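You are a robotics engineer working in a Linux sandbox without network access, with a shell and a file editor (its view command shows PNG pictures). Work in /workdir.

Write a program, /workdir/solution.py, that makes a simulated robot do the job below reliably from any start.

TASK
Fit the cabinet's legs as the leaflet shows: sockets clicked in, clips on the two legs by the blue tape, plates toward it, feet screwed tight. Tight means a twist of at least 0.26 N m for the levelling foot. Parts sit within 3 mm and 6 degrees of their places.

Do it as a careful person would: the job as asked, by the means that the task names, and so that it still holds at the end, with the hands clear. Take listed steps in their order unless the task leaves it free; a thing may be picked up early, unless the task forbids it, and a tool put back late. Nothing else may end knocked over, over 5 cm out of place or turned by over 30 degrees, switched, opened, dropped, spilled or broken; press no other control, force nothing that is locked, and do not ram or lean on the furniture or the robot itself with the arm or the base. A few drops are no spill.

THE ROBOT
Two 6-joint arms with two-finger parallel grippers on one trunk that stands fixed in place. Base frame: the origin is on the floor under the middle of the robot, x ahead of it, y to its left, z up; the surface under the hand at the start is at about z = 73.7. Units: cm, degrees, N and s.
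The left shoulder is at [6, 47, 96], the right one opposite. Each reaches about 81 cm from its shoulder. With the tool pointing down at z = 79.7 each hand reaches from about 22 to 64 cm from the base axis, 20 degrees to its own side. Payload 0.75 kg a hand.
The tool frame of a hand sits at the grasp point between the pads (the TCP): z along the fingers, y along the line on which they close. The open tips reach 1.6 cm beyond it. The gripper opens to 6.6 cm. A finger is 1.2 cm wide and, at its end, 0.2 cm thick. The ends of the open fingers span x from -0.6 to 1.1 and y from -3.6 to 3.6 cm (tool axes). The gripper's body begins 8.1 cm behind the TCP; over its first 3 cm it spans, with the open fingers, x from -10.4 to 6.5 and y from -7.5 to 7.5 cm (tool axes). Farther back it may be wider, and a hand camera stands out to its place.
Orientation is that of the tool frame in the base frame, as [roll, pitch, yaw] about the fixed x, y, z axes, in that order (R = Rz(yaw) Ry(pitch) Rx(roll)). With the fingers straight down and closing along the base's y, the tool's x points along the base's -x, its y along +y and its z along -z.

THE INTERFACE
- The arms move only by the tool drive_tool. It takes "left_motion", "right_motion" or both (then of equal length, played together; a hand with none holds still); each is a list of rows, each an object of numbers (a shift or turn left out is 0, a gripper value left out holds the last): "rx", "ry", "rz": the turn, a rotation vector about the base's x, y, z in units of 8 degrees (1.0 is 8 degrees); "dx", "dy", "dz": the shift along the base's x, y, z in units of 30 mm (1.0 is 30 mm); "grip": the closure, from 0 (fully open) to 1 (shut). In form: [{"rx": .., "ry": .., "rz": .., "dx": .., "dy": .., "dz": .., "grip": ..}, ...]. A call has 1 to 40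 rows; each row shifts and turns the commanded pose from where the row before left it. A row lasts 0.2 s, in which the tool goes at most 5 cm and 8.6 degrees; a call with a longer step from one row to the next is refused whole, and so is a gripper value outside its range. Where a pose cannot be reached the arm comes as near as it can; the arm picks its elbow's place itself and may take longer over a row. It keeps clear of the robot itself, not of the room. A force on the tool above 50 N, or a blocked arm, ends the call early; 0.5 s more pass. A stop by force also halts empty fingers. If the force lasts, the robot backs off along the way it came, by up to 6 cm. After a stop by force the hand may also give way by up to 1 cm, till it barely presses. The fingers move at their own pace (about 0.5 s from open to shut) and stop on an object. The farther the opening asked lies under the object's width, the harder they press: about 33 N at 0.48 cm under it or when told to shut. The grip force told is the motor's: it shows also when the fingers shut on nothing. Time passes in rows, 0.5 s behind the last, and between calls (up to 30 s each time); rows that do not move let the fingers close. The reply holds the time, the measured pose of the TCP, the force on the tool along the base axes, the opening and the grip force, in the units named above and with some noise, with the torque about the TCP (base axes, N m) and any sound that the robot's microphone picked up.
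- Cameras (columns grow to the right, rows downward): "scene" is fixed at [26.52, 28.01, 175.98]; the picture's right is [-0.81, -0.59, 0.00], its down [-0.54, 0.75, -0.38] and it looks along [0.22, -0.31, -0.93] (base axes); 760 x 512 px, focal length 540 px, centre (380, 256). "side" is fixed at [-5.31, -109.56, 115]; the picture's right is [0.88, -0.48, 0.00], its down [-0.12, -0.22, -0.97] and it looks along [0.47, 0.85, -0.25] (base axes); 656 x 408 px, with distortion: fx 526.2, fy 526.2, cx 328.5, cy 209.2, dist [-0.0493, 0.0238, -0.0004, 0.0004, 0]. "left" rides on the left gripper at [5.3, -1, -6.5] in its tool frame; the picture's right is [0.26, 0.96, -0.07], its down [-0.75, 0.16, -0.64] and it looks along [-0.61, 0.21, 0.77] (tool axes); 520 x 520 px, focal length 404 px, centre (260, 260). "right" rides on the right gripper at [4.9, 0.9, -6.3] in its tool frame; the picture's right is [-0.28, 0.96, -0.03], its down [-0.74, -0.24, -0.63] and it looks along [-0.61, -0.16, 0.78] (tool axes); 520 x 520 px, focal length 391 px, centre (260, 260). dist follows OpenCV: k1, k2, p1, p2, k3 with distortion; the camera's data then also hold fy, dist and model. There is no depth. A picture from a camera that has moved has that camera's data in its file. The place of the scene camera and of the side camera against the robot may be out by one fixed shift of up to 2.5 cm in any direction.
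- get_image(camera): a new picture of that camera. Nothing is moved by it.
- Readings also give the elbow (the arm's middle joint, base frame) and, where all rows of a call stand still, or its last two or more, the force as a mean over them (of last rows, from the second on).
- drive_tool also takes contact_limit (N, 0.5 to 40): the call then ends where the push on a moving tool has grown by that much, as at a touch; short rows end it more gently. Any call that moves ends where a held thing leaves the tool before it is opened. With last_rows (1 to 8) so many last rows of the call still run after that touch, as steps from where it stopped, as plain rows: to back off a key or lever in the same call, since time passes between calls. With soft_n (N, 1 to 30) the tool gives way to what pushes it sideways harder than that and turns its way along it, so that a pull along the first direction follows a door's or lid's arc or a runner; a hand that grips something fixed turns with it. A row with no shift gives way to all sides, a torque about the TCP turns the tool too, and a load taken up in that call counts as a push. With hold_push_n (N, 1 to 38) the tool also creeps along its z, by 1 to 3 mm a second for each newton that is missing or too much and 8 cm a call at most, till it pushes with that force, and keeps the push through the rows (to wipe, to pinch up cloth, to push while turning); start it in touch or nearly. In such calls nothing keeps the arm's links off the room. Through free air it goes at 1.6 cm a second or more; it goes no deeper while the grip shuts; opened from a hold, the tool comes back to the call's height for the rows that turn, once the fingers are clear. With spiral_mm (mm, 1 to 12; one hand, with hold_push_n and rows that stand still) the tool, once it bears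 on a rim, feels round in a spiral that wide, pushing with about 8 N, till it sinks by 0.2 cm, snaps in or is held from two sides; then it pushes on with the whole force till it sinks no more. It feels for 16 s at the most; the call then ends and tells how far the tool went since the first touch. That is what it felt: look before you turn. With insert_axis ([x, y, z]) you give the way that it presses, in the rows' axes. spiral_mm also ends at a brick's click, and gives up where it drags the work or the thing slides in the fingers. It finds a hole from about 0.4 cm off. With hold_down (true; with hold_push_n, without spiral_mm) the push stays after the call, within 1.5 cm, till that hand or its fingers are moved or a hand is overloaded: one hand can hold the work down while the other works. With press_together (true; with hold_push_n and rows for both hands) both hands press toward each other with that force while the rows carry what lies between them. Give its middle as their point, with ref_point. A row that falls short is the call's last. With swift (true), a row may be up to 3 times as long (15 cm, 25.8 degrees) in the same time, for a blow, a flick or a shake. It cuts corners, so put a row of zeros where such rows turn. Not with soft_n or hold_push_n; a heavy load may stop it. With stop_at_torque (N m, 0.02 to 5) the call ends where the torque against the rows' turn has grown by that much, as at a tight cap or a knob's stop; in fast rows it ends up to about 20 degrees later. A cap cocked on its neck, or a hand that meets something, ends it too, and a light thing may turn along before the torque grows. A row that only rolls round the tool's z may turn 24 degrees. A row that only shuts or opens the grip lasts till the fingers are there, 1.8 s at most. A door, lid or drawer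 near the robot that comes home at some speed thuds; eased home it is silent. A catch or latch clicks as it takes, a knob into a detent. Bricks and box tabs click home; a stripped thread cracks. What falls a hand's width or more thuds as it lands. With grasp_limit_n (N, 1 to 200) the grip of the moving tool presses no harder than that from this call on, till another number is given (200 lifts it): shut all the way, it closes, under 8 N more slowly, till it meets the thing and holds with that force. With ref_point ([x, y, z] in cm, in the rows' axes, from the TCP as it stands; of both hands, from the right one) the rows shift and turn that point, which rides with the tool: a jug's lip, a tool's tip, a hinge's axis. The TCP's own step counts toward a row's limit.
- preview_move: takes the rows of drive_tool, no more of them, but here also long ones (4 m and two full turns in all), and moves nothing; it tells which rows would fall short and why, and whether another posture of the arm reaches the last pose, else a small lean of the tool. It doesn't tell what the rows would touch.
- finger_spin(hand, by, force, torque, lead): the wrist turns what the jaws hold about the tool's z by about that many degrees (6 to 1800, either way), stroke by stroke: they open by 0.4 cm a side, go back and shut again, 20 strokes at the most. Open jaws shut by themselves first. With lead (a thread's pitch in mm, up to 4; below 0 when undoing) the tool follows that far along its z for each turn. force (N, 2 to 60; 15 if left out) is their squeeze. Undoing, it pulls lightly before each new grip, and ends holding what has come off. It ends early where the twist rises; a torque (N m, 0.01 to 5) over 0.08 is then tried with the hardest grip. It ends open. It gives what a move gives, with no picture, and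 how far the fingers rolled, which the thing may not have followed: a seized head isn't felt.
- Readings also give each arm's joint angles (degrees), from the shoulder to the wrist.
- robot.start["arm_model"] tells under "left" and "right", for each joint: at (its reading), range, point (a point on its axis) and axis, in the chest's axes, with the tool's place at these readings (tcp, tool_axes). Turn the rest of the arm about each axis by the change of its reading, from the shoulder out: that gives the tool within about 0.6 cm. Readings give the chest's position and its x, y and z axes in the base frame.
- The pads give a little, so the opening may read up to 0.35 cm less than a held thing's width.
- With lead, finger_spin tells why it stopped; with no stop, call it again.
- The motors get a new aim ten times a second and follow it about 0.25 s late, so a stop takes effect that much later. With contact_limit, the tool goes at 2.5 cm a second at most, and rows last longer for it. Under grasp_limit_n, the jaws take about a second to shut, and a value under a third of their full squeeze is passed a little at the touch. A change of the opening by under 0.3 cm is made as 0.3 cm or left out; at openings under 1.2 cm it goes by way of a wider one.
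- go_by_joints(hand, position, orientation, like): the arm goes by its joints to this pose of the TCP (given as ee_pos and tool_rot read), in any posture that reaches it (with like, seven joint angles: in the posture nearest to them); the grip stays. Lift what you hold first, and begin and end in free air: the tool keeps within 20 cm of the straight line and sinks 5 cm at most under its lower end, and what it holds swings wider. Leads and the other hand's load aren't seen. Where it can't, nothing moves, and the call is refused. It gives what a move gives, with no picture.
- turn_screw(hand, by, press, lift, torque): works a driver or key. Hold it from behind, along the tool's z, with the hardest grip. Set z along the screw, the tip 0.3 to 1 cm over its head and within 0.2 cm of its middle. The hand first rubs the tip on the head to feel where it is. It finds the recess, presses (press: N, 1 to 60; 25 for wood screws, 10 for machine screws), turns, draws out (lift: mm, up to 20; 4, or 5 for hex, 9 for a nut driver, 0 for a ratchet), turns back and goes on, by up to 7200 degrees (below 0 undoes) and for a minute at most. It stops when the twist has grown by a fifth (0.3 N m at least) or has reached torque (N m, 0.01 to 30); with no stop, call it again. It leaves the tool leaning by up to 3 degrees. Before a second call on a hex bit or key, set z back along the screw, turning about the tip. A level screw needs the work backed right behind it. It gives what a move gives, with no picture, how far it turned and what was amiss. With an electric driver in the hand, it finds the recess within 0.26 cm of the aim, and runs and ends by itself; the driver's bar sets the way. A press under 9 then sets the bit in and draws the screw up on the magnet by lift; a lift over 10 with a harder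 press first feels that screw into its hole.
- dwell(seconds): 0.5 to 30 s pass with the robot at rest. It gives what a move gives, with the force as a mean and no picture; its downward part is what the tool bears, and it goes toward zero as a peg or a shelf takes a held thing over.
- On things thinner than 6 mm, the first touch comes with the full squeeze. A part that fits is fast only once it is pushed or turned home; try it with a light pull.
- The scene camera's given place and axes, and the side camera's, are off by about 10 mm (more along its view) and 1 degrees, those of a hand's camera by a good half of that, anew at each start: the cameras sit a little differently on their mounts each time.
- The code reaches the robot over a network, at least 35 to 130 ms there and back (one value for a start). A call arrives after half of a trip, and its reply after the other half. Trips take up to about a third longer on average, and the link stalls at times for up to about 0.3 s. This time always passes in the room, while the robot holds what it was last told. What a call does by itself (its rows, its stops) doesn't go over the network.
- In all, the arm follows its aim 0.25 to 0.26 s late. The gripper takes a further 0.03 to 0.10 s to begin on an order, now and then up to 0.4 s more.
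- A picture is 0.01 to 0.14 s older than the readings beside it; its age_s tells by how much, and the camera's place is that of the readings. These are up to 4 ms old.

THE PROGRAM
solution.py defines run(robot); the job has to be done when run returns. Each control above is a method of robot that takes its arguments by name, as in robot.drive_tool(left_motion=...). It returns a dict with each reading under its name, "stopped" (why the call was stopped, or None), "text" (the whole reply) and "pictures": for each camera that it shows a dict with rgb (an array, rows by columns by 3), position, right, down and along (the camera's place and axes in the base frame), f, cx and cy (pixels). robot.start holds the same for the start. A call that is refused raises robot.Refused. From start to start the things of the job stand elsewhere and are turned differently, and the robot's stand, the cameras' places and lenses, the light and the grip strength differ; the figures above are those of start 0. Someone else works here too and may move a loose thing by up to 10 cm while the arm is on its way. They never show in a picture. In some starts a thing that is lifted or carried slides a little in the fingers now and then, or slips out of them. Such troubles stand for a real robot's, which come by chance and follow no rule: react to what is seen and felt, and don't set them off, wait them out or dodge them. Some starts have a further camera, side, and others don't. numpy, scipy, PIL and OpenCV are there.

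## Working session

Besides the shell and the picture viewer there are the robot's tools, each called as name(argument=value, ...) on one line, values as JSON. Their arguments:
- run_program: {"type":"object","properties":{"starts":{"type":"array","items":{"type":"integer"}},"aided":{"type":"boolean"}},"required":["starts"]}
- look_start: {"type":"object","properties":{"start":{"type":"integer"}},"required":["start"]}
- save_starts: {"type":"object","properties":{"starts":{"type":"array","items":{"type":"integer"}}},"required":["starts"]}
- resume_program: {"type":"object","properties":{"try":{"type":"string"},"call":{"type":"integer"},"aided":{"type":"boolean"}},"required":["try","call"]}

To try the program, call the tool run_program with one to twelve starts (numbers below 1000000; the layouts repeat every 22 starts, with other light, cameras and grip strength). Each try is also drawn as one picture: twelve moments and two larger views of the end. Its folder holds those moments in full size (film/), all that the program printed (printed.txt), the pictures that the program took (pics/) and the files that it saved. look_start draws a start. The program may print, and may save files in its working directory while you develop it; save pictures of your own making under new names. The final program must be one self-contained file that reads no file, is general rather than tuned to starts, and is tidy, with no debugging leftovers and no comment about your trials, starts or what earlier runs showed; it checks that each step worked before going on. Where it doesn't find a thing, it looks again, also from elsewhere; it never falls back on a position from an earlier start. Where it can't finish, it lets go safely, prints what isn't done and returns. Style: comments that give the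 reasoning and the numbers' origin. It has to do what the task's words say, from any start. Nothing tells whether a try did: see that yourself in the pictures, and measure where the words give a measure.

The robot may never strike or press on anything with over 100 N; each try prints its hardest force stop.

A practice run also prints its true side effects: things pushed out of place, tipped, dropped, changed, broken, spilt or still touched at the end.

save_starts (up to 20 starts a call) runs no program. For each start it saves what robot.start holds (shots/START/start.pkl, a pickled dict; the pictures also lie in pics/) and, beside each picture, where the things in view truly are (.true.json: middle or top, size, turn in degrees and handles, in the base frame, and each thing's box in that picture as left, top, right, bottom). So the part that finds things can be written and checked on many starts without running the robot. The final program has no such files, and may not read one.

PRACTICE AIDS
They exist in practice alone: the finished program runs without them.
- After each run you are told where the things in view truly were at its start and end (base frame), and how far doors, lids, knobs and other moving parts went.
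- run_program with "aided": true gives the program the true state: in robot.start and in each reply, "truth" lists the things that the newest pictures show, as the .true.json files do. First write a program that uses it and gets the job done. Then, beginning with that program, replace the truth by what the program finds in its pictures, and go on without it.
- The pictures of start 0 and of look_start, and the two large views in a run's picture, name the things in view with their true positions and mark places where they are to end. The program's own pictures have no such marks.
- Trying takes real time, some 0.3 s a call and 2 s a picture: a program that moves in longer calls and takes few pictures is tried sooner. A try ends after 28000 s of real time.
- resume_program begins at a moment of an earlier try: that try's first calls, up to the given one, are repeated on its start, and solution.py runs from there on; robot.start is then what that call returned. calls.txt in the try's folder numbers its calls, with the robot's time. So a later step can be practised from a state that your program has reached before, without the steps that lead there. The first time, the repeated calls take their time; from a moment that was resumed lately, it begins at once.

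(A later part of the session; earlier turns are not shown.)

```bash
cd /workdir && cat src/80_job.py
```

```text
# ---------------------------------------------------------------------------
# The job
# ---------------------------------------------------------------------------

PITCH = 0.3  # of the foot's thread, cm a turn
# Twists as read at the wrist (N m). BARELY_TIGHT is the 0.26 asked for, the wrist's own friction (up to 0.19)
# and a little more. A foot takes up to 0.56 over its last 20 degrees; TIGHT shows that it has come to its stop.
BARELY_TIGHT, TIGHT = 0.48, 0.62
# N, down on a foot that is nearly home; by its own weight alone, the panel may turn at 0.5 N m.
HOLD_DOWN = 12.0
PLUMB_REACH = 56.5  # from the shoulder, at which a plumb hand can still turn a foot
MOST_TURN = 24  # of the panel, which keeps this turn; a thing may end turned by 30 degrees
NEAR_HOME = 4.3  # how near the panel is put back to where it lay; a thing may end 5 cm out of place
FRONT = ("front left", "front right")


class Job(Hands):
    def __init__(self, robot):
        super().__init__(robot)
        self.done, self.home, self.troubled = set(), None, False

    # Sliding the panel

    def stretch(self, poses):
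        """How far the corners lie from their arms' shoulders at these panel poses, at the worst."""
        spans = [(poses @ self.seat("socket", corner))[..., :2, 3] - self.arm_for(corner).shoulder[:2]
                 for corner in CORNERS]
        return norm(spans, axis=-1).max(axis=0)

    def free_way(self, start, goal, margin):
        """Whether the panel can slide straight from start to goal without coming near anything."""
        rims = [along(slab(block.pose, *BOARDS[name][:2] * self.scale), 0.5)[0] for name, block in self.blocks.items()]
        rims += [body for part in self.loose if self.panel.outside(part.place) > 0 for body in part.bodies]
        points = np.vstack(rims + [np.zeros((1, 3))])
        gaps = [self.panel.at(between(start, goal, share)).outside(points).min() for share in np.linspace(0, 1, 9)]
        return min(gaps) > min(margin, gaps[0] - 0.2)

    def effort(self, poses, start):
        """How far the panel's corners move between start and these poses, at the most."""
        corners = np.c_[slab(np.eye(4), *PANEL[:2] * self.scale), np.ones(4)].T
        return norm((poses - start) @ corners, axis=-2).max(axis=-1)

    def inside_edge(self, poses, points):
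        """How far these points of the panel are on the table's side of its edge, at the least."""
        return np.min([(inv(self.edge) @ poses @ frame(point))[:, 0, 3] for point in points], axis=0)

    def near_pose(self):
        """Where the corners are best in reach. A place from which one straight push brings the panel
        home again is worth 3 cm of reach."""
        poses = np.array([shifted(turned(self.home, self.home[:3, 3], turn), shift)
                          for turn in range(-MOST_TURN, MOST_TURN + 1, 3) for shift in grid(24, 1.0)])
        # The front holes, where the pressing is done, stay over the table.
        poses = poses[self.inside_edge(poses, [self.seat("socket", corner)[:3, 3] for corner in FRONT]) > 0.5]
        costs = np.maximum(self.stretch(poses), PLUMB_REACH - 1) + 0.05 * self.effort(poses, self.panel.pose)
        least, best = self.stretch(self.panel.pose), self.panel.pose
        for i in np.argsort(costs):
            aside, back = (inv(poses[i]) @ self.home)[:2, 3]
            cost = costs[i] + 3 * (abs(aside) > NEAR_HOME)
            if cost < least and self.free_way(self.panel.pose, poses[i], 1.1):
                if not self.free_way(poses[i], poses[i] @ frame([0, back - 1, 0]), 0.6):
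                    cost = costs[i] + 3
                if cost < least:
                    least, best = cost, poses[i]
        log("slide", to_six(self.panel.pose), to_six(best), self.stretch(best))  #DEV
        return best

    def draw_near(self):
        """The back corners lie up to 76 cm from the shoulders, too far to work at; so both hands
        draw the panel in by its front sockets."""
        self.survey()
        goal, holds = self.near_pose(), []
        if self.stretch(self.panel.pose) < max(self.stretch(goal) + 1, PLUMB_REACH):
            return
        for arm, corner in zip(self.arms, FRONT):
            poses = grasps(self.stack(corner)["socket"])
            # Square to the panel, the two hands (15 cm wide, 25 cm apart) are clear of each other.
            skew = np.abs(poses[:, :3, 1] @ self.panel.pose[:3, 1])
            costs = np.where(skew < 0.3, arm.strain(poses) + arm.strain(goal @ inv(self.panel.pose) @ poses), np.inf)
            if np.isinf(costs.min()):
                raise Trouble("the panel is out of reach")
            self.fly(arm, raised(poses[costs.argmin()], 6.0), OPENING)
            self.see_panel(self.view(arm))
            socket = self.stack(corner)["socket"]
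            self.take_hold(arm, socket, grasps(socket, poses[costs.argmin()]))
            arm.relax()
            holds.append(inv(self.panel.pose) @ arm.tool)
        start, aim = self.panel.pose, goal
        for _ in range(3):  # the soft arms trail by a centimetre or two, so what is left is added on
            count = int(min(self.effort(aim, start) / 0.8 + 3, 40))
            way = [between(start, aim, share) for share in np.linspace(0, 1, count)]
            rows = [arm.rows(arm.track([pose @ hold for pose in way], 1.5)) for arm, hold in zip(self.arms, holds)]
            if self.link.call("drive_tool", left_motion=rows[0], right_motion=rows[1])["stopped"]:
                self.arms[0].command = self.arms[1].command = None
                raise Stopped("the panel doesn't slide")
            left, right = (arm.tool[:3, 3] for arm in self.arms)
            yaw = heading(right - left) - heading((holds[1] - holds[0])[:3, 3])
            self.note_panel(upright((left + right - rot_z(yaw) @ (holds[0] + holds[1])[:3, 3]) / 2, yaw))
            log("  slid", to_six(inv(goal) @ self.panel.pose), *self.arms)  #DEV
            left_over = self.effort(self.panel.pose, goal)
            if left_over < 0.6:
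                break
            start, aim = aim, between(aim, goal @ inv(self.panel.pose) @ aim, min(1, 2 / left_over))
        for arm in self.arms:
            arm.relax()
        for arm in self.arms:
            self.let_go(arm)

    def put_back(self):
        """Pushes the panel back by its edges. A pull on the legs would lever their sockets out."""
        self.survey()
        corners, lengths = slab(np.eye(4), *PANEL[:2] * self.scale), np.arange(0, 24, 0.5)
        for azimuth in (90, 0, 180) * 2:  # a block may be in the way of one push until another is made
            poses = np.array([self.panel.pose @ frame(toward(azimuth) * length) for length in lengths])
            costs = norm((poses - self.home)[:, :3, 3], axis=1)
            if azimuth == 90:
                costs += 2 * np.maximum(0.5 - self.inside_edge(poses, corners), 0)
            elif costs[0] < 4.9:  # a push from the side tends to turn the clips, so it is made only if needed
                continue
            length = next(lengths[i] for i in np.argsort(costs) if self.free_way(poses[0], poses[i], 0.5))
            if length > (0.9 if costs[0] > 4.9 else 1.9) and self.shove(azimuth, length):
                self.survey()
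        if norm(self.panel.place - self.home[:3, 3]) > 5:
            raise Trouble("the panel doesn't go all the way back")

    def shove(self, azimuth, length):
        """Pushes on the middle of an edge, if a hand gets there. With both open fingers bearing, it goes straight."""
        ahead, size = toward(azimuth), PANEL * self.scale
        edge = -ahead * (np.abs(ahead) @ size + 0.6) - UP * (size[2] - 0.3)  # a pushing hand rides 0.4 cm high

        def way(panel, first_lean, last_lean):
            return np.array([panel @ frame(edge + ahead * go, leaning(azimuth, lean)) @ frame(-UP * FINGER_REACH)
                             for go, lean in np.linspace((-0.8, first_lean), (length, last_lean), 6)])

        offers = [(np.inf, None, None)]
        for arm, leans in itertools.product(self.arms, itertools.product(range(-20, 41, 5), repeat=2)):
            poses = way(self.panel.pose, *leans)
            touching = [poses[0], shifted(poses[-1], -length * self.panel.pose[:3, :3] @ ahead)]
            cost = arm.strain(poses).max() + abs(leans[1] - leans[0]) / 20
            if np.isfinite(cost):
                room = min(self.room(pose, OPENING, self.panel.place - 5 * UP) for pose in touching)
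                offers.append((cost + 4 * max(1 - room, 0) if room > 0.25 else np.inf, arm, leans))
        cost, arm, leans = min(offers, key=lambda offer: offer[0])
        if np.isinf(cost):
            return False
        log("  shove", azimuth, length, arm.side, leans)  #DEV
        self.travel(arm, raised(way(self.panel.pose, *leans)[0], 8.0), OPENING)
        poses = way(self.see_panel(self.view(arm)), *leans)
        arm.move(poses[0], pace=1.5)
        arm.settle(poses[0], 0.1, tries=3)
        # It slides at about 5 N. Faster than 0.5 cm a second it chatters, which turns the clips.
        arm.play(arm.track(arm.path(poses[1:], 0.1), 3.0, self.panel.pose[:3, :3] @ ahead))
        log("  shoved", arm, poses[-1])  #DEV
        arm.relax()
        here = shifted(arm.tool, -self.panel.pose[:3, :3] @ ahead)
        arm.move(here, raised(here, 3.0), pace=1.0)
        self.note_panel(self.panel.pose @ frame(ahead * length))
        return True

    # Screwing

    @staticmethod
    def swing(arm, pose, axis, sense):
        """How far the hand can carry on round a plumb axis from this pose. The wrist's stop is at 175 degrees."""
        angles = np.arange(0, 330, 4.0)
        twist = arm.wound(pose, axis) + sense * angles
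        possible = np.isfinite(arm.strain(np.array([turned(pose, axis, sense * a) for a in angles]), 180))
        return angles[max(np.argmin(possible & (sense * twist < 160)) - 1, 0)]

    def best_stroke(self, arm, foot):
        """The grasp from which the longest stroke begins, and its length.

        Out of plumb reach, a leaning hand circles the foot."""
        best = None, 20
        for lean in (0, 10, 15, 20, 25, 30, 35):
            middle = raised(grasps(foot, frame(axes=leaning(arm.outward(foot.place), lean))), -0.3)
            half = min(self.swing(arm, middle, foot.place, sense) for sense in (1, -1))
            half = half if lean == 0 else min(half, 60)
            if 2 * half > best[1] + 8:
                best = turned(middle, foot.place, half), 2 * half
        if best[0] is None:
            raise Trouble("the foot is out of reach")
        return best

    def stroke(self, arm, foot, length, seat_level):
        """One clockwise stroke with the foot in the fingers. It ends early, and tells so, where the twist rises."""
        start, lead, angles = arm.tool, PITCH * self.scale / 360, [3.0]
        while angles[-1] < length:
            # The stop comes 0.25 s late and the twist grows by 0.15 N m a degree, so the end is taken slowly.
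            angles.append(angles[-1] + (7.5 if foot.place[2] - seat_level - angles[-1] * lead > 0.22 else 3.0))
        poses, met = [raised(turned(start, foot.place, -angle), -angle * lead) for angle in angles], False
        while poses and not met:
            near = foot.place[2] + (poses[:22][-1] - start)[2, 3] < seat_level + 0.22
            try:
                arm.play(arm.track(poses[:22], HOLD_DOWN if near else 3.0), stop_at_torque=0.2)
                poses, met = poses[22:], arm.twist > 0.3  # a rise in a call's last moment doesn't stop it
            except Stopped:
                met = True
        foot.pose = shifted(foot.pose, carry(arm.tool @ inv(start), foot.place) - foot.place)
        log("  stroke", (heading(start[:3, 1]) - heading(arm.tool[:3, 1]) + 10) % 360 - 10, foot.place - [0, 0, seat_level], arm, met)  #DEV
        return met

    def turn_back(self, arm, foot):
        """Opens, swings back round the foot to where a stroke begins, shuts, and tells its length."""
        if arm.command is None:
            arm.set_grip(OPENING)
            arm.jump(arm.tool)
        else:
            arm.relax()
            arm.set_grip(OPENING)
        here, (start, length) = arm.tool, self.best_stroke(arm, foot)
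        back = arm.wound(start, foot.place) - arm.wound(here, foot.place)
        way = [turned(between(here, turned(start, foot.place, -back), min(3 * share, 1)), foot.place, back * share)
               for share in np.linspace(0, 1, int(abs(back) / 16) + 3)]
        arm.play(arm.track(way + [start]), swift=True)
        arm.settle(start, 0.08, tries=3)
        self.shut_on(arm, foot)
        return length

    def twist_tight(self, arm, foot):
        """Turns on by single degrees, and tells whether the foot got tight."""
        start, twists, tight = arm.tool, [], False
        while not tight and len(twists) < 36 and self.holds(arm, foot):
            arm.play(arm.track([turned(start, foot.place, -len(twists) - 1)], HOLD_DOWN))
            twists.append(arm.twist)
            if twists[-1] >= BARELY_TIGHT:  # that has to do if the pads slip, or the panel turns along
                firm = np.sum(np.array(twists) >= BARELY_TIGHT)
                tight = twists[-1] >= TIGHT or firm > 20 or firm % 4 == 0 and self.panel_has_turned()
        log("  twists", np.array(twists), arm, start)  #DEV
        # The twist has jammed the tenon in its socket; back in the middle of its play, the leg stands free.
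        here = arm.tool
        arm.play(arm.track([turned(here, foot.place, angle) for angle in (1.5, 3.0, 4.0)], 6.0))
        return tight

    def screw(self, arm, corner):
        """Screws down the foot that the fingers are shut on, stroke by stroke, until it is tight."""
        foot = self.stack(corner)["foot"]
        axis = carry(self.panel.pose, self.seat("foot", corner)[:3, 3])
        length = self.swing(arm, arm.tool, foot.place, -1)
        turns = (foot.place[2] - axis[2]) / (PITCH * self.scale) + 2  # it can't take more
        while turns > 0:
            turns -= length / 360
            met = self.stroke(arm, foot, length, axis[2])
            if not self.holds(arm, foot):
                break
            axis[:2] += 0.5 * (foot.place - axis)[:2]  # the panel may creep
            foot.pose = upright([*axis[:2], max(foot.place[2], axis[2] - 0.1)], 0)
            self.fitted[corner]["foot"] = foot.at(inv(self.panel.pose) @ foot.pose)
            length = self.turn_back(arm, foot)
            if met and self.twist_tight(arm, foot):
                return
        raise Trouble("the foot doesn't get tight")

    # The steps

    def fetch(self, kind, corner):
        """Gets a part of this kind into the hand that serves the corner."""
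        arm = self.arm_for(corner)
        goal = Thing(self.shapes[kind], self.panel.pose @ self.seat(kind, corner))
        parts = [self.stand_up(part) for part in [p for p in self.loose if p.kind == kind] or [self.search(kind)]]
        cost, part = min(((self.best_grasp(arm, part, goal)[0], part) for part in parts), key=lambda pair: pair[0])
        if cost > 9:  # as much as a lean of 35 degrees at both ends
            givers = [self.nearer_arm(part.place) for part in parts]
            offers = [(self.best_grasp(giver, part)[0], giver, part) for giver, part in zip(givers, parts)]
            # The awkward ones are handed over; that leaves the easy ones for the arm that fits them itself.
            cost, giver, part = min(offers, key=lambda offer: abs(offer[0] - 3.5))
            if np.isinf(cost):
                raise Trouble(f"no {kind} is within reach")
            part = self.hand_over(giver, part, arm, goal)
        self.pick(arm, part, goal)

    def sits(self, arm, kind, corner):
        """Looks whether a part sits as it should; if it can be, from where it would be taken hold of again."""
        cost, grasp = self.second_grasp(arm, kind, corner)
        axes = grasp[:3, :3] if np.isfinite(cost) else leaning(arm.outward(grasp[:3, 3]), 0)
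        x, y, z, tilt, turn = self.check_seat(arm, kind, corner, axes)
        if kind == "socket":
            return self.clicked()
        # The task allows 0.3 cm and 6 degrees. Sideways, a part that is down is held more closely than it is seen.
        return norm([x, y]) < 1.2 and z < 0.3 and tilt < 3.5 and abs(turn) < 3.5

    def second_grasp(self, arm, kind, corner):
        part = self.stack(corner)[kind]
        # Under a foot, which is wider, the fingers have to come in aslant.
        least = 32 if kind != "foot" and "foot" in self.fitted[corner] else 0
        later = np.repeat(np.where(LEANS < least, np.inf, 0), len(AZIMUTHS))
        return self.best_grasp(arm, part, part.at(self.panel.pose @ self.seat(kind, corner)), later)

    def straighten(self, arm, kind, corner):
        """Works a part that sits high, askew or turned down onto its seat."""
        part, (cost, grasp) = self.stack(corner)[kind], self.second_grasp(arm, kind, corner)
        if np.isinf(cost):
            raise Trouble(f"the {kind} is out of reach")
        self.travel(arm, raised(grasp, 6.0), OPENING)
        try:
            self.take_hold(arm, part, grasp)
        except Missing:
            del self.fitted[corner][kind]
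            raise
        arm.relax()
        seat = self.panel.pose @ self.seat(kind, corner)
        seat = upright([*part.place[:2], seat[2, 3]], yaw_of(seat if kind == "clip" else part.pose))
        arm.load, height = Thing(part.shape, inv(arm.tool) @ part.pose, sunk=False), part.place[2] - seat[2, 3]
        if kind != "foot" and height > self.way_in(kind) - 0.35:  # it only stands on its hole
            arm.move(raised(arm.tool, 2.5), pace=0.6)
            self.insert(arm, corner)
            return
        try:
            tool = raised(seat, height) @ inv(arm.load.pose)
            arm.move(tool, pace=0.2)
            self.wiggle(arm, tool, 0.1, 1.5, 4.0)
            if kind == "foot":  # if it is high because its socket has come up, this clicks that in again
                for force in (12, 22, 32):
                    arm.push(arm.tool, force)
                arm.relax()
            else:
                self.press_home(arm, raised(seat, self.way_in(kind)) @ inv(arm.load.pose), firmly=True)
        finally:
            self.leave_load(arm, corner)

    def fit(self, kind, corner):
        """Fits a part, or puts right the one that is there."""
        arm, self.link.heard = self.arm_for(corner), self.link.heard if kind == "socket" else ""
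        # That a foot is tight doesn't show, so it is always tried.
        right = kind in self.fitted[corner] and self.sits(arm, kind, corner) and kind != "foot"
        for _ in range(3):
            if right:
                break
            self.done.discard((kind, corner))
            if kind in self.fitted[corner]:
                self.straighten(arm, kind, corner)
            else:
                self.fetch(kind, corner)
                self.insert(arm, corner)
            if kind == "foot":
                self.screw(arm, corner)
            self.let_go(arm)
            right = self.sits(arm, kind, corner)
        if not right:
            raise Trouble(f"the {kind} doesn't sit right")
        self.fitted[corner][kind].pose = self.seat(kind, corner)
        self.done.add((kind, corner))

    def recover(self):
        """After any trouble: frees the hands, looks at everything anew, sets down what they hold,
        and stands up what they have lost."""
        lost = []
        for arm in self.arms:
            if arm.command is not None:
                arm.relax()
            if not arm.load:
                arm.set_grip(OPENING)
            arm.back_off()
            if arm.load and arm.empty:
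                lost.append((arm.load.kind, arm.tool[:3, 3]))
                arm.load = None
        if self.panel:
            self.survey()
        for arm in self.arms:
            if arm.load:
                self.set_down(arm, self.stands(arm.load.kind, arm, tilts=RESTS[arm.load.kind][1:]))
        for kind, place in lost:
            if self.missing(kind) > 0:
                self.stand_up(self.search(kind, place))

    def attempt(self, what, action, *arguments, tries=4):
        """Does a step, again after trouble. Tells whether it worked."""
        for _ in range(tries):
            log("==", what, _)  #DEV
            try:
                if self.troubled:
                    self.recover()
                self.troubled = False
                action(*arguments)
                return True
            except (Trouble, self.link.robot.Refused, ValueError) as trouble:  # the last from a fit with no data
                print(f"{what}: {trouble}")
                self.troubled = True
        return False

    def work(self):
        for arm in self.arms:
            arm.jump(arm.tool)
        if self.attempt("calibrating", self.calibrate) and self.attempt("looking round", self.survey):
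            self.home = self.panel.pose
            self.assemble()

    def assemble(self):
        for kind, corner in PLAN:
            if (kind, corner) in self.done:  #DEV
                continue  #DEV
            if kind != "socket" and ("socket" if kind == "leg" else "leg", corner) not in self.done:
                continue
            if (kind, corner) == PLAN[2] and self.done >= set(PLAN[:2]):
                self.attempt("drawing the panel near", self.draw_near)
            self.attempt(f"{corner} {kind}", self.fit, kind, corner, tries=6)
        self.attempt("putting the panel back", self.put_back, tries=2)
        for corner in FRONT:  # the clips are loose on their legs, and may have turned since
            if ("clip", corner) in self.done:
                self.attempt(f"{corner} clip", self.fit, "clip", corner)


# The front sockets come first, as they are the handles for sliding the panel. Otherwise each
# step begins on the side where its parts lie, and at the back, so that the hand needn't reach over.
PLAN = ([("socket", corner) for corner in CORNERS]
        + [("leg", corner) for corner in ("back right", "front right", "back left", "front left")]
        + [("clip", corner) for corner in FRONT]
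        + [("foot", corner) for corner in ("back right", "front right", "back left", "front left")])


def run(robot):
    job = Job(robot)
    job.work()
    job.attempt("clearing the hands", job.park, tries=2)
    undone = [f"{corner} {kind}" for kind, corner in PLAN if (kind, corner) not in job.done]
    print("Not done: " + ", ".join(undone) if undone else "All legs are fitted.")
```

```bash
cd /workdir && cat src/30_shapes.py src/40_vision.py src/45_finding.py
```

```text
# ---------------------------------------------------------------------------
# The things. Sizes were measured in pictures, for a panel 38 cm long; the whole kit is
# larger or smaller by one common scale, which calibration finds.
# ---------------------------------------------------------------------------

# How a face differs from what lies round it, as weights of red, green and blue.
DARK, PALE, WOOD, BLUE = range(4)
TINTS = np.array([[-0.33, -0.34, -0.33], [-0.6, 0.0, 1.6], [1.5, 0.0, -0.5], [-1.0, 0.0, 1.0]], np.float32)


def disc(radius, z, x=0.0, y=0.0, count=48):
    angles = np.arange(count) * 2 * np.pi / count
    return np.c_[x + radius * np.cos(angles), y + radius * np.sin(angles), np.full(count, z)]


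def oblong(x0, x1, y0, y1, z):
    return np.array([[x0, y0, z], [x1, y0, z], [x1, y1, z], [x0, y1, z]], float)


def prism(face, height):
    return np.vstack([face, face + UP * height])


def drum(radius, z0, z1, bevel):
    return np.vstack([prism(disc(radius - bevel, z0), z1 - z0), prism(disc(radius, z0 + bevel), z1 - z0 - 2 * bevel)])


def fluted(points):
    """Points of the foot's head, moved in or out to lie on its 16 flutes."""
    wave = 0.024 * np.cos(16 * np.arctan2(points[:, 1], points[:, 0])) * (points[:, 2] > -0.01)
    return points * (1 + wave[:, None] * [1, 1, 0])


def along(corners, step, lengths=None, closed=True):
    """Evenly spread points on a polygon, and its direction at each."""
    ends = np.roll(corners, -1, axis=0)
    lengths = norm(ends - corners, axis=1) if lengths is None else lengths
    marks = np.r_[0, np.cumsum(lengths if closed else lengths[:-1])]
    count = max(int(marks[-1] / step), 1)
    places = np.interp((np.arange(count) + 0.5) / count * marks[-1], marks, np.arange(len(marks)))
    i = np.minimum(places.astype(int), len(corners) - 1)
    return corners[i] + (ends - corners)[i] * (places - i)[:, None], unit((ends - corners)[i])


class Shape:
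    """A kind of thing. Its origin is the middle of the face that it rests on when fitted, z is up.

    solids and stems are convex; stems (pegs, tenon, stud) are hidden while the thing sits in a hole.
    marks are edges on upward faces: (points, directions, tint), with the tinted side on their left."""

    def __init__(self, name, scale, tint, solids=(), stems=(), marks=(), waist=0.0, period=None):
        self.name, self.scale, self.tint = name, scale, tint
        self.solids, self.stems = [s * scale for s in solids], [s * scale for s in stems]
        self.marks = [(points * scale, ways, shade) for points, ways, shade in marks]
        self.waist = waist * scale  # its width where the fingers take it
        self.period = period  # the turn after which it looks the same; None if it is round
        corners = np.vstack(self.solids + self.stems + [np.zeros(3)])
        self.height, self.stem = corners[:, 2].max(), -corners[:, 2].min()
        self.radius = norm(corners[:, :2], axis=1).max()


PANEL = np.array([19.0, 14.5, 1.8])  # half length, half depth, thickness; the tape is at -y
CORNERS = {"front left": (-13.5, -9.0, 0), "front right": (13.5, -9.0, 0),
           "back left": (-13.5, 9.0, 0), "back right": (13.5, 9.0, 0)}
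PEG_OFFSET = 1.6
FLUTE_TURNS = (-7.5, 0.0, 7.5)  # from one of these a fit finds the turn of a foot's flutes
TAPE_EDGE = -12.9
BOARDS = {"panel": PANEL, "socket block": np.array([8.5, 8.0, 1.8]), "leg block": np.array([8.0, 15.5, 2.2])}
HOMES = {"socket": "socket block", "leg": "leg block", "foot": "leg block"}  # the pegs lie along their block's x
# The tilts about its x at which a part can rest, by its shape: upright, on stem and rim, on its side, on its top.
RESTS = {"socket": (0, 28, 105, 180), "leg": (0, 90, 180), "clip": (0,), "foot": (0, 52, 90, 180)}


def make_shapes(scale):
    x, y, _ = PANEL
    rim = np.array([[x, TAPE_EDGE, 0], [x, y, 0], [-x, y, 0], [-x, TAPE_EDGE, 0]])
    tape = np.array([[x, TAPE_EDGE, 0.04], [-x, TAPE_EDGE, 0.04]])
    holes = [(*along(disc(0.5, 0, cx + side * PEG_OFFSET, cy), 0.2), DARK)
             for cx, cy, _ in CORNERS.values() for side in (-1, 1)]
    plate = np.array([[-0.9, -2.53, 1.72], [-2.19, -2.53, 1.72], [-2.19, -2.92, 1.72]])
    plate = np.vstack([plate, plate[::-1] * [-1, 1, 1]])
    shapes = [
        Shape("panel", scale, WOOD, period=360,
              marks=[(*along(rim, 0.5, closed=False), WOOD), (*along(tape, 0.5, closed=False), BLUE)] + holes),
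        Shape("print", scale, DARK, solids=[oblong(-5.8, 5.8, -9.6, -7.0, 0), oblong(-1.2, 1.2, -12.3, -9.6, 0)]),
        Shape("socket", scale, DARK, waist=4.2, period=180,
              solids=[drum(2.7, 0, 0.38, 0.04), drum(2.09, 0.3, 2.7, 0.08)],
              stems=[prism(disc(0.43, -1.2, side * PEG_OFFSET, count=16), 1.2) for side in (-1, 1)],
              marks=[(*along(oblong(-1.025, 1.025, -1.025, 1.025, 2.7), 0.2), DARK)]),
        Shape("leg", scale, DARK, waist=3.2, period=90,
              solids=[drum(1.6, 0, 7.5, 0.09)],
              stems=[prism(oblong(-0.935, 0.935, -0.935, 0.935, -1.8), 1.8)],
              marks=[(*along(disc(1.105, 7.39), 0.25), DARK)]),
        Shape("clip", scale, PALE, waist=4.15, period=360,  # ring, plate (at -y, as the panel's tape), neck
              solids=[drum(2.1, 0, 1.85, 0.1), prism(oblong(-2.19, 2.19, -2.9, -2.53, 0.02), 1.7),
                      prism(oblong(-0.81, 0.81, -2.6, -1.9, 0.07), 1.71)],
              marks=[(*along(disc(1.81, 1.81)[::-1], 0.25), PALE),
                     (*along(np.roll(disc(2.075, 1.79), 8, axis=0)[:41], 0.3, closed=False), PALE),
                     (*along(plate, 0.45, closed=False), PALE)]),
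        Shape("foot", scale, PALE, waist=4.75,
              solids=[drum(2.33, 0, 1.6, 0.07)],
              stems=[drum(1.0, -1.8, 0, 0.1)],
              marks=[(*along(disc(2.33, 1.55), 0.17), PALE)])]
    shapes += [Shape(name, scale, WOOD, period=180, marks=[(*along(slab(np.eye(4), *BOARDS[name][:2]), 0.5), WOOD)])
               for name in set(HOMES.values())]
    return {shape.name: shape for shape in shapes}


def slab(pose, half_length, half_depth):
    """The corners of a board's top."""
    return carry(pose, oblong(-half_length, half_length, -half_depth, half_depth, 0))


class Thing:
    """A shape at a pose. It is sunk while its stem is in a hole."""

    def __init__(self, shape, pose, sunk=True):
        self.shape, self.pose, self.sunk = shape, pose, sunk

    def at(self, pose):
        return Thing(self.shape, pose, self.sunk)

    @property
    def kind(self):
        return self.shape.name

    @property
    def place(self):
        return self.pose[:3, 3]

    @property
    def solids(self):
        return self.shape.solids + ([] if self.sunk else self.shape.stems)

    @property
    def bodies(self):
        return [carry(self.pose, solid) for solid in self.solids]

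    @property
    def top(self):
        return carry(self.pose, UP * self.shape.height)

    @property
    def middle(self):
        return (self.place + self.top) / 2

    @property
    def fallen(self):
        return tilt_of(self.pose) > 15

    def clearance(self, points):
        """How far points stay from this part, taken as a drum."""
        x, y, z = carry(inv(self.pose), points).T
        return np.max([np.hypot(x, y) - self.shape.radius, z - self.shape.height, -z], axis=0)

    def outside(self, points):
        """How far points lie outside this board, seen from above; below 0 over it."""
        return (np.abs(carry(inv(self.pose), points)[..., :2]) - BOARDS[self.kind][:2] * self.shape.scale).max(axis=-1)


def bodies_of(things):
    return [body for thing in things for body in thing.bodies]


def near_any(thing, others, distance=3.5):
    return any(norm((other.middle - thing.middle)[:2]) < distance for other in others)


# ---------------------------------------------------------------------------
# Vision: a thing's expected edges are laid on the picture and moved until they fit.
# Only steps of colour count, relative to the brightness, so light and colour cast don't matter.
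# ---------------------------------------------------------------------------

BLACK = 14.0  # grey levels added to the brightness, so that the grain of dark areas isn't taken for edges


def finger_bodies(tool, gap, margin):
    """Wedges round the two fingers, as far back as a hand camera sees them."""
    inner = gap / 2 - margin
    wedge = np.vstack([oblong(-0.6 - margin, 0.8 + margin, inner, gap / 2 + 0.3 + margin, 1.8 + margin),
                       oblong(-2.0 - margin, 2.0 + margin, inner + 0.3, gap / 2 + 4.0 + margin, -5.6)])
    return [carry(tool, wedge * [1, side, 1]) for side in (-1, 1)]


class View:
    """A picture, the pose of its camera, and the bodies (fingers, load) that hide a part of it."""

    def __init__(self, picture, pose, cover=()):
        self.rgb = np.asarray(picture["rgb"], np.float32)
        self.sharp = cv2.GaussianBlur(self.rgb, (0, 0), 0.8)
        self.focal, self.centre = picture["f"], np.array([picture["cx"], picture["cy"]]) - 0.5
        self.size = np.array(self.rgb.shape[1::-1])
        self.pose, self.cover, self.fields = pose, list(cover), {}

    def project(self, points):
        seen = (points - self.pose[:3, 3]) @ self.pose[:3, :3]
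        return seen[..., :2] / np.maximum(seen[..., 2:], 0.3) * self.focal + self.centre

    def on_level(self, pixels, z):
        rays = np.c_[(pixels - self.centre) / self.focal, np.ones(len(pixels))] @ self.pose[:3, :3].T
        return self.pose[:3, 3] + rays * ((z - self.pose[2, 3]) / rays[:, 2:])

    def pixel_size(self, point):
        return norm(point - self.pose[:3, 3]) / self.focal

    def lay(self, points, ways):
        """The pixels of edge points, and the unit normals there toward the tinted side."""
        pixels = self.project(points)
        way = unit(self.project(points + 0.01 * ways) - pixels)
        return pixels, np.stack([way[..., 1], -way[..., 0]], axis=-1)

    def mask(self, bodies, margin=2):
        mask = np.zeros(self.rgb.shape[:2], np.uint8)
        for body in bodies:
            if ((body - self.pose[:3, 3]) @ self.pose[:3, 2]).max() > 1:
                hull = cv2.convexHull(np.round(self.project(body)).astype(np.int32))
                cv2.fillConvexPoly(mask, hull, 1)
                cv2.polylines(mask, [hull], True, 1, 2 * margin)
        mask[:3] = mask[-3:] = mask[:, :3] = mask[:, -3:] = 1
        return mask > 0

    def read(self, image, pixels):
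        index = np.clip(np.round(pixels), 0, self.size - 1).astype(int)
        return image[index[..., 1], index[..., 0]]

    def field(self, blur):
        """For each pixel and tint, the way in which that tint grows; of length near 1 at any clear edge."""
        if blur not in self.fields:
            soft = cv2.GaussianBlur(self.rgb, (0, 0), blur)
            slopes = np.stack(np.gradient(soft @ TINTS.T, axis=(1, 0)), axis=-1)
            slopes *= (blur / (soft.mean(axis=2) + BLACK))[..., None, None]
            self.fields[blur] = slopes / np.sqrt((slopes ** 2).sum(axis=-1, keepdims=True) + 0.08 ** 2)
        return self.fields[blur]


def outline(view, thing, step=4.0):
    """The edges that a thing shows to a view: points and directions in its own frame, tints,
    and whether each is on the silhouette (the others are marks)."""
    points, ways, tints, outer = [], [], [], []
    images = [view.project(body).astype(np.float32) for body in thing.bodies]
    orders = [cv2.convexHull(image, clockwise=True, returnPoints=False)[:, 0] for image in images]
    hulls = [image[order] for image, order in zip(images, orders)]
    for i, (solid, order) in enumerate(zip(thing.solids, orders)):
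        lengths = norm(np.roll(hulls[i], -1, axis=0) - hulls[i], axis=1)
        spots, directions = along(solid[order], max(step, lengths.sum() / 120), lengths)
        rest = hulls[:i] + hulls[i + 1:]
        free = np.array([all(cv2.pointPolygonTest(hull, tuple(pixel), True) < -0.7 for hull in rest)
                         for pixel in view.project(carry(thing.pose, spots))])
        points.append(spots[free]), ways.append(directions[free])
        tints += [thing.shape.tint] * free.sum()
        outer += [True] * free.sum()
    eye = carry(inv(thing.pose), view.pose[:3, 3])
    for spots, directions, tint in thing.shape.marks:
        free = unit(eye - spots)[:, 2] > 0.15  # a face seen flatter than 9 degrees shows no marks
        points.append(spots[free]), ways.append(directions[free])
        tints += [tint] * free.sum()
        outer += [False] * free.sum()
    points, ways = np.vstack(points), np.vstack(ways)
    if thing.kind == "foot" and view.pixel_size(thing.place) < 0.07:  # from farther off it looks round
        points, ways = fluted(points), unit(fluted(points + 0.01 * ways) - fluted(points))
    return points, ways, np.array(tints, int), np.array(outer, bool)


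def scores(view, thing, shifts, blur, hidden):
    """How well the thing's edges agree with the picture, from -1 to 1, after each of many small shifts."""
    points, ways, tints, outer = outline(view, thing, 2.0)
    some = np.flatnonzero(~outer | (tints == DARK) | outer.all())  # the shaded sides of pale things hardly show
    some = some[np.linspace(0, len(some) - 1, min(len(some), 50 if thing.solids else 200)).astype(int)]
    points = carry(thing.pose, points[some])
    normals = view.lay(points, ways[some] @ thing.pose[:3, :3].T)[1]
    x, y, z = (np.add.outer(shifts @ axis, (points - view.pose[:3, 3]) @ axis) for axis in view.pose[:3, :3].T)
    z = view.focal / np.maximum(z, 0.3)
    columns = np.clip(x * z + (view.centre[0] + 0.5), 0, view.size[0] - 1).astype(int)
    rows = np.clip(y * z + (view.centre[1] + 0.5), 0, view.size[1] - 1).astype(int)
    shown = ~hidden[rows, columns]
    agreement = np.einsum("spc,pc,sp->sp", view.field(blur)[rows, columns, tints[some]], normals, shown)
    if thing.fallen:  # with its sheen, it may be paler than its own shadow
        agreement = np.maximum(agreement, -0.7 * agreement)
    return agreement.sum(axis=1) / np.maximum(shown.sum(axis=1), 0.6 * len(some) + 1)


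def edge_offsets(view, pixels, normals, tints, reach, either_way):
    """How far along each normal the picture's edge lies, and whether there is one."""
    steps = np.arange(-reach - 1, reach + 1.1, 0.5)
    line = (pixels[:, None] + steps[None, :, None] * normals[:, None]).astype(np.float32)
    colours = cv2.remap(view.sharp, line[..., 0], line[..., 1], cv2.INTER_CUBIC, borderMode=cv2.BORDER_REPLICATE)
    change = colours[:, 2:] - colours[:, :-2]
    slope = np.einsum("psc,pc->ps", change, TINTS[tints])
    slope = np.where(either_way[:, None], np.maximum(slope, 0.7 * np.abs(change).mean(axis=2)), slope)
    before, here, after = slope[:, :-2], slope[:, 1:-1], slope[:, 2:]
    strength = here / (colours[:, 2:-2].mean(axis=2) + BLACK) * ((here >= before) & (here >= after) & (here > 1.2))
    best = (np.sqrt(strength) * np.exp(-0.7 * (steps[2:-2] / reach) ** 2)).argmax(axis=1)
    pick = np.arange(len(best)), best
    bend = np.minimum(before[pick] - 2 * here[pick] + after[pick], -1e-6)
    return steps[2:-2][best] + 0.25 * (before[pick] - after[pick]) / bend, strength[pick] > 0.018


class Fit:
    """The pose at which a thing's edges lie best on the picture.

    doubt is how far the guess may be off along and about the axes of the frame `about` (by default
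    the thing's own). Afterwards, support is the share of its visible edge that the picture confirms,
    closeness a finer measure of the same, and weight the inverse covariance of the pose in that frame."""

    def __init__(self, view, thing, doubt, reaches=(10, 6, 4, 3, 3), others=(), about=None):
        self.thing, self.weight = thing.at(thing.pose), np.zeros((6, 6))
        about = thing.pose if about is None else about
        seat, firmness = inv(thing.pose) @ about, np.diag(1 / np.array(doubt, float) ** 2)
        eye = view.pose[:3, 3]
        # Other things spoil a silhouette even from behind, but they hide marks only if they are higher.
        top = thing.place[2] + thing.shape.height
        bodies = bodies_of(others)
        hidden = view.mask(view.cover + [body for body in bodies if body[:, 2].max() > top + 0.2], 3)
        spoilt = view.mask(view.cover + bodies, 3)
        for reach in reaches:
            pose = self.thing.pose
            local, ways, tints, outer = outline(view, self.thing)
            pixels, normals = view.lay(carry(pose, local), ways @ pose[:3, :3].T)
            shown = ~np.where(outer, view.read(spoilt, pixels), view.read(hidden, pixels))
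            # What lies behind a pale thing's outline, or behind the far rim of its top, may be paler still.
            far = (np.cross(ways, UP) * (local - carry(inv(pose), eye))).sum(axis=1) > 0
            either = (outer | far) & (tints == PALE) | thing.fallen
            local, tints, either, pixels, normals = (a[shown] for a in (local, tints, either, pixels, normals))
            self.support, self.closeness, self.count = 0.0, 0.0, len(local)
            if self.count < 12:
                return
            offsets, found = edge_offsets(view, pixels, normals, tints, reach, either)
            for _ in range(4):
                here, points = self.thing.pose @ seat, carry(self.thing.pose, local)
                misses = ((view.project(points) - pixels) * normals).sum(axis=1) - offsets
                seen = (points - eye) @ view.pose[:3, :3]
                pull = np.c_[normals, -(normals * seen[:, :2]).sum(axis=1) / seen[:, 2]] * view.focal / seen[:, 2:]
                pull = pull @ view.pose[:3, :3].T
                rates = np.c_[pull @ here[:3, :3], np.radians(np.cross(points - here[:3, 3], pull) @ here[:3, :3])]
                trust = found / (1 + (misses / (reach / 4)) ** 2) ** 2
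                self.weight = rates.T @ (rates * trust[:, None])
                step = np.linalg.solve(self.weight + firmness,
                                       rates.T @ (trust * misses) + firmness @ to_six(inv(about) @ here))
                self.thing.pose = here @ from_six(-step) @ inv(seat)
            self.support = float(np.mean(found & (np.abs(misses) < 1.3)))
            self.closeness = float(np.mean(found / (1 + (misses / 0.7) ** 2)))
            self.debug = pixels, normals, offsets, found, misses, local  #DEV

    @property
    def pose(self):
        return self.thing.pose


def blur_for(pixel_size):
    """About 1.5 mm, in pixels: the search's step, and enough to smooth a knurl."""
    return 1.0 if pixel_size > 0.1 else 2.0 if pixel_size > 0.055 else 3.5


def grid(radius, step):
    ticks = np.arange(-np.floor(radius / step), np.floor(radius / step) + 1) * step
    return np.stack(np.meshgrid(ticks, ticks, 0.0), axis=-1).reshape(-1, 3)


def peaks(view, guesses, shifts, blur, hidden, count):
    """The best few poses, at least 2 cm apart, among all the guesses with all the shifts."""
    found = []
    for guess in guesses:
        marks = scores(view, guess, shifts, blur, hidden)
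        for _ in range(min(count, 3)):
            best = marks.argmax()
            found.append((marks[best], shifted(guess.pose, shifts[best])))
            marks[norm(shifts - shifts[best], axis=1) < 2.0] = -1
    poses = []
    for mark, pose in sorted(found, key=lambda pair: -pair[0]):
        if mark > 0 and len(poses) < count and all(norm(pose[:3, 3] - other[:3, 3]) > 2.0 for other in poses):
            poses.append(pose)
    return poses


# ---------------------------------------------------------------------------
# Finding things
# ---------------------------------------------------------------------------

TABLE_GUESS = 73.7  # from the robot's description; it only aims the first looks
WORK_AREA = (24.0, 82.0)  # in x: from the robot's own stand to the end of its reach
LEVEL_DOUBT = (1.0, 1.0, 0.06, 0.7, 0.7, 15.0)  # of a thing that rests on a known level
FALLEN_DOUBT = (1.0, 1.0, 1.5, 1.5, 1.5, 15.0)  # and of one that may be on the table or on a board


def likeness(view, thing):
    """The score of a thing's edges, or 0 if its colour is wrong for its kind."""
    points, ways, _, outer = outline(view, thing, 2.0)
    pixels, normals = view.lay(carry(thing.pose, points[outer]), ways[outer] @ thing.pose[:3, :3].T)
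    hidden, pixel = view.mask(view.cover), view.pixel_size(thing.place)
    shown = ~view.read(hidden, pixels)
    if shown.sum() < 12:
        return 0.0
    inside = view.read(view.sharp, (pixels + normals * 0.6 / pixel)[shown]).mean(axis=1)
    if thing.fallen:  # it shows its sheen or its shaded side, so little can be asked
        shades = inside / np.median(view.rgb[~hidden])
        right = np.median(shades) < 0.8 if thing.shape.tint == DARK else np.percentile(shades, 80) > 0.65
    elif thing.shape.tint == DARK:
        around = np.median(view.read(view.sharp, (pixels - normals * (2 + 0.2 / pixel))[shown]), axis=0)
        right = np.percentile(inside, 80) < 0.8 * around.mean()
    else:
        ring = carry(thing.pose, disc(1.9, thing.shape.height))
        right = np.median(view.read(view.rgb, view.project(ring))[:, 2]) > 0.75 * np.median(view.rgb[::8, ::8, 2])
    return float(scores(view, thing, np.zeros((1, 3)), blur_for(pixel), hidden)[0]) * right


def spot(view, thing, radius, count=3, others=(), doubt=LEVEL_DOUBT):
    """Things of this kind and tilt, on this level, within about radius: (likeness, fit), the best first."""
    hidden, pixel = view.mask(view.cover), view.pixel_size(thing.place)
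    blur, tile = blur_for(pixel), min(radius, max(3.0, 30 * pixel))
    # An outline changes with the side that it is seen from, so it is drawn anew for each tile.
    tiles = [thing.at(shifted(thing.pose, middle)) for middle in grid(radius + tile - 0.01, 2 * tile)]
    tiles = [t for t in tiles if WORK_AREA[0] - tile < t.place[0] < WORK_AREA[1] + tile
             and np.all(np.abs(view.project(t.middle) - view.centre) < view.size / 2 + 2 * tile / pixel)]
    turns = {"socket": range(-45, 45, 9), "clip": range(0, 360, 8), "foot": range(0, 22, 3)}.get(thing.kind, [0])
    if thing.fallen:
        tiles = [t.at(turned(t.pose, t.middle, yaw)) for t in tiles for yaw in range(0, 360, 6)]
        turns = range(0, 180, 20) if thing.shape.period else turns
    found, poses = [], peaks(view, tiles, grid(tile + blur * pixel, 1.2 * blur * pixel), blur, hidden, count)
    if thing.fallen:  # its shadow may draw the search aside
        poses.append(thing.pose)
    for pose in poses:
        guesses = [thing.at(spun(pose, turn)) for turn in turns]
        pose = (peaks(view, guesses, grid(0.3, 0.1), blur, hidden, 1) or [pose])[0]
        fit = Fit(view, thing.at(pose), doubt, (10, 6, 4, 3) if pixel < 0.1 else (3, 2, 2),
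                  [other for other in others if norm(other.place - pose[:3, 3]) > 3], frame(pose[:3, 3]))
        if fit.support > 0.55 and WORK_AREA[0] < fit.thing.place[0] < WORK_AREA[1]:
            found.append((likeness(view, fit.thing), fit))
    return sorted((pair for pair in found if pair[0] > 0.0), key=lambda pair: -pair[0])


def quarter_turns(seen, known):
    """A socket's square hole leaves a quarter turn open; this is the turn that brings it nearest to the known."""
    turn = yaw_of(known.pose) - yaw_of(seen.pose)
    return turn - wrap(turn, 90)


def tenon_turn(view, leg, others):
    """The turn of a held leg at which its tenon best covers what is dark beyond the leg's rim.

    Often only one corner of it shows, or nothing; so a turn has to be earned, by 1 pixel in 4 degrees."""
    turns = np.arange(-45, 45, 1.5)
    free = ~view.mask(view.cover + leg.bodies[:1] + bodies_of(others), 1)
    tenons = [view.mask([carry(spun(leg.pose, turn), leg.shape.stems[0])], 0) & free for turn in turns]
    around = view.mask([carry(leg.pose, disc(2.2, -leg.shape.stem))]) & free
    brightness = view.rgb.mean(axis=2)
    darkness = np.clip(4.5 - 6 * brightness / np.percentile(np.r_[brightness[around], BLACK], 75), -1, 1)
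    return turns[np.argmax([darkness[tenon].sum() for tenon in tenons] - np.abs(turns) / 4)]


def find_panel(view, panel, radius, turn, doubt, others=()):
    """The best fit of the panel if it may be radius and turn away from its pose."""
    hidden = view.mask(view.cover + bodies_of(others))
    guesses = [panel.at(turned(panel.pose, panel.place, angle)) for angle in np.arange(-turn, turn + 0.1, 3.0)]
    fits = [Fit(view, panel.at(pose), doubt, (26, 18, 12, 8, 5, 3, 3), others)
            for pose in peaks(view, guesses, grid(radius, 0.5), 5.0, hidden, 8) + [panel.pose]]
    return max(fits, key=lambda fit: (fit.support - 0.5) * fit.count)


def panel_by_its_tape(view):
    """The panel's rough pose and scale in the scene picture, or None. Each blue patch is tried as its tape."""
    level = TABLE_GUESS + PANEL[2]
    blueness = view.sharp @ TINTS[BLUE] / (view.sharp.mean(axis=2) + BLACK)
    _, labels, stats, _ = cv2.connectedComponentsWithStats((blueness > np.median(blueness) + 0.25).astype(np.uint8))
    shape, hidden, fits = make_shapes(1.0)["panel"], view.mask(view.cover), []
    eye = view.pose[:3, 3]
    for label in np.argsort(-stats[1:, cv2.CC_STAT_AREA])[:5] + 1:
        patch = view.on_level(np.argwhere(labels == label)[:, ::-1], level)
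        middle = patch.mean(axis=0)
        yaw = heading(np.linalg.svd(patch - middle, full_matrices=False)[2][0])
        # A larger panel looks as a nearer one does.
        guesses = [Thing(shape, upright(eye + (middle - eye) / scale, yaw + turn) @ frame([0, PANEL[1] - 0.8, 0]))
                   for scale in np.arange(0.86, 1.15, 0.02) for turn in (-2, 0, 2, 178, 180, 182)]
        slides = np.arange(-15, 15.1, 0.5)[:, None] * toward(yaw)  # a part of the tape may be hidden
        fits += [Fit(view, Thing(shape, pose), (3, 3, 5, 0.7, 0.7, 3), (6, 4, 3, 2))
                 for pose in peaks(view, guesses, slides, 2.0, hidden, 1)]
    best = max(fits, key=lambda fit: fit.support * fit.count, default=None)
    if best is None or best.support < 0.55:
        return None
    scale = (eye[2] - level) / (eye[2] - best.pose[2, 3])
    return upright(eye + (best.thing.place - eye) * scale, yaw_of(best.pose)), scale


def table_edge(view, level, panel):
    """The table's near edge, as a frame whose x points onto the table.

    It is the first long straight edge with plain table behind it; floor boards run the same way,
    but show nearer. If there is none, the edge is taken to be right at the panel."""
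    corners = slab(panel.pose, *PANEL[:2] * panel.shape.scale)
    lengthwise = np.arange(-40, 40.1, 0.5)[:, None] * [0, 1, 0]
    logs, hidden, lines = np.log(view.sharp + BLACK), view.mask([corners], 4), []
    for yaw in np.arange(-16, 16.1, 0.4):
        ahead = (corners @ toward(yaw)).min() - np.arange(-2.4, 20, 0.2)
        pixels = view.project((lengthwise + ahead[:, None, None] * [1, 0, 0]) @ rot_z(yaw).T + UP * level)
        colours = cv2.remap(logs, *pixels.astype(np.float32).transpose(2, 0, 1), cv2.INTER_LINEAR)
        steps = np.minimum(np.abs(colours[2:] - colours[:-2]).max(axis=2) / 0.12, 1) ** 2
        plain = (1 - steps) * ~view.read(hidden, pixels[1:-1])
        shares = (steps[8:] * plain[4:-4] * plain[2:-6] * plain[:-8]).mean(axis=1)
        lines += [(share, place, yaw) for share, place in zip(shares, ahead[9:]) if share > 0.3]
    if not lines:
        return upright([corners[:, 0].min(), 0, level], 0)
    clearest = max(lines)[0]
    farthest = max(place for share, place, _ in lines if share > 0.7 * clearest)
    _, place, yaw = max(line for line in lines if line[1] > farthest - 1.0)
    return upright(toward(yaw) * place + UP * level, yaw)


def find_block(view, block, parts, others):
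    """The wooden block that these parts stand in, or that was last seen at this pose; or None."""
    hidden = view.mask(view.cover + bodies_of(others))
    poses = [block.pose]
    if parts:
        middle = [*np.median([part.place[:2] for part in parts], axis=0), block.place[2]]
        guesses = [block.at(upright(middle, yaw)) for yaw in range(0, 180, 4)]
        for radius in (2, 13):  # a full block has its parts evenly round its middle
            poses += peaks(view, guesses, grid(radius, 0.6), 2.0, hidden, 3)
    # The socket block is only 1 cm longer than wide, so the quarter turn is tried again at full sharpness.
    blocks = [Fit(view, block.at(turned(pose, pose[:3, 3], turn)), (1, 1, 0.1, 0.1, 0.1, 4), (4, 3, 2, 2), others).thing
              for pose in poses for turn in (0, 90)]
    marks = [scores(view, block, np.zeros((1, 3)), 1.0, hidden)[0] for block in blocks]
    filled = [np.mean([block.outside(part.place) < -2 for part in parts] or 0) for block in blocks]
    best = int(np.argmax(np.add(marks, np.multiply(filled, 0.3))))
    log("  block", block.kind, marks[best], filled[best])  #DEV
    return blocks[best] if marks[best] + 0.3 * filled[best] > 0.5 else None
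```

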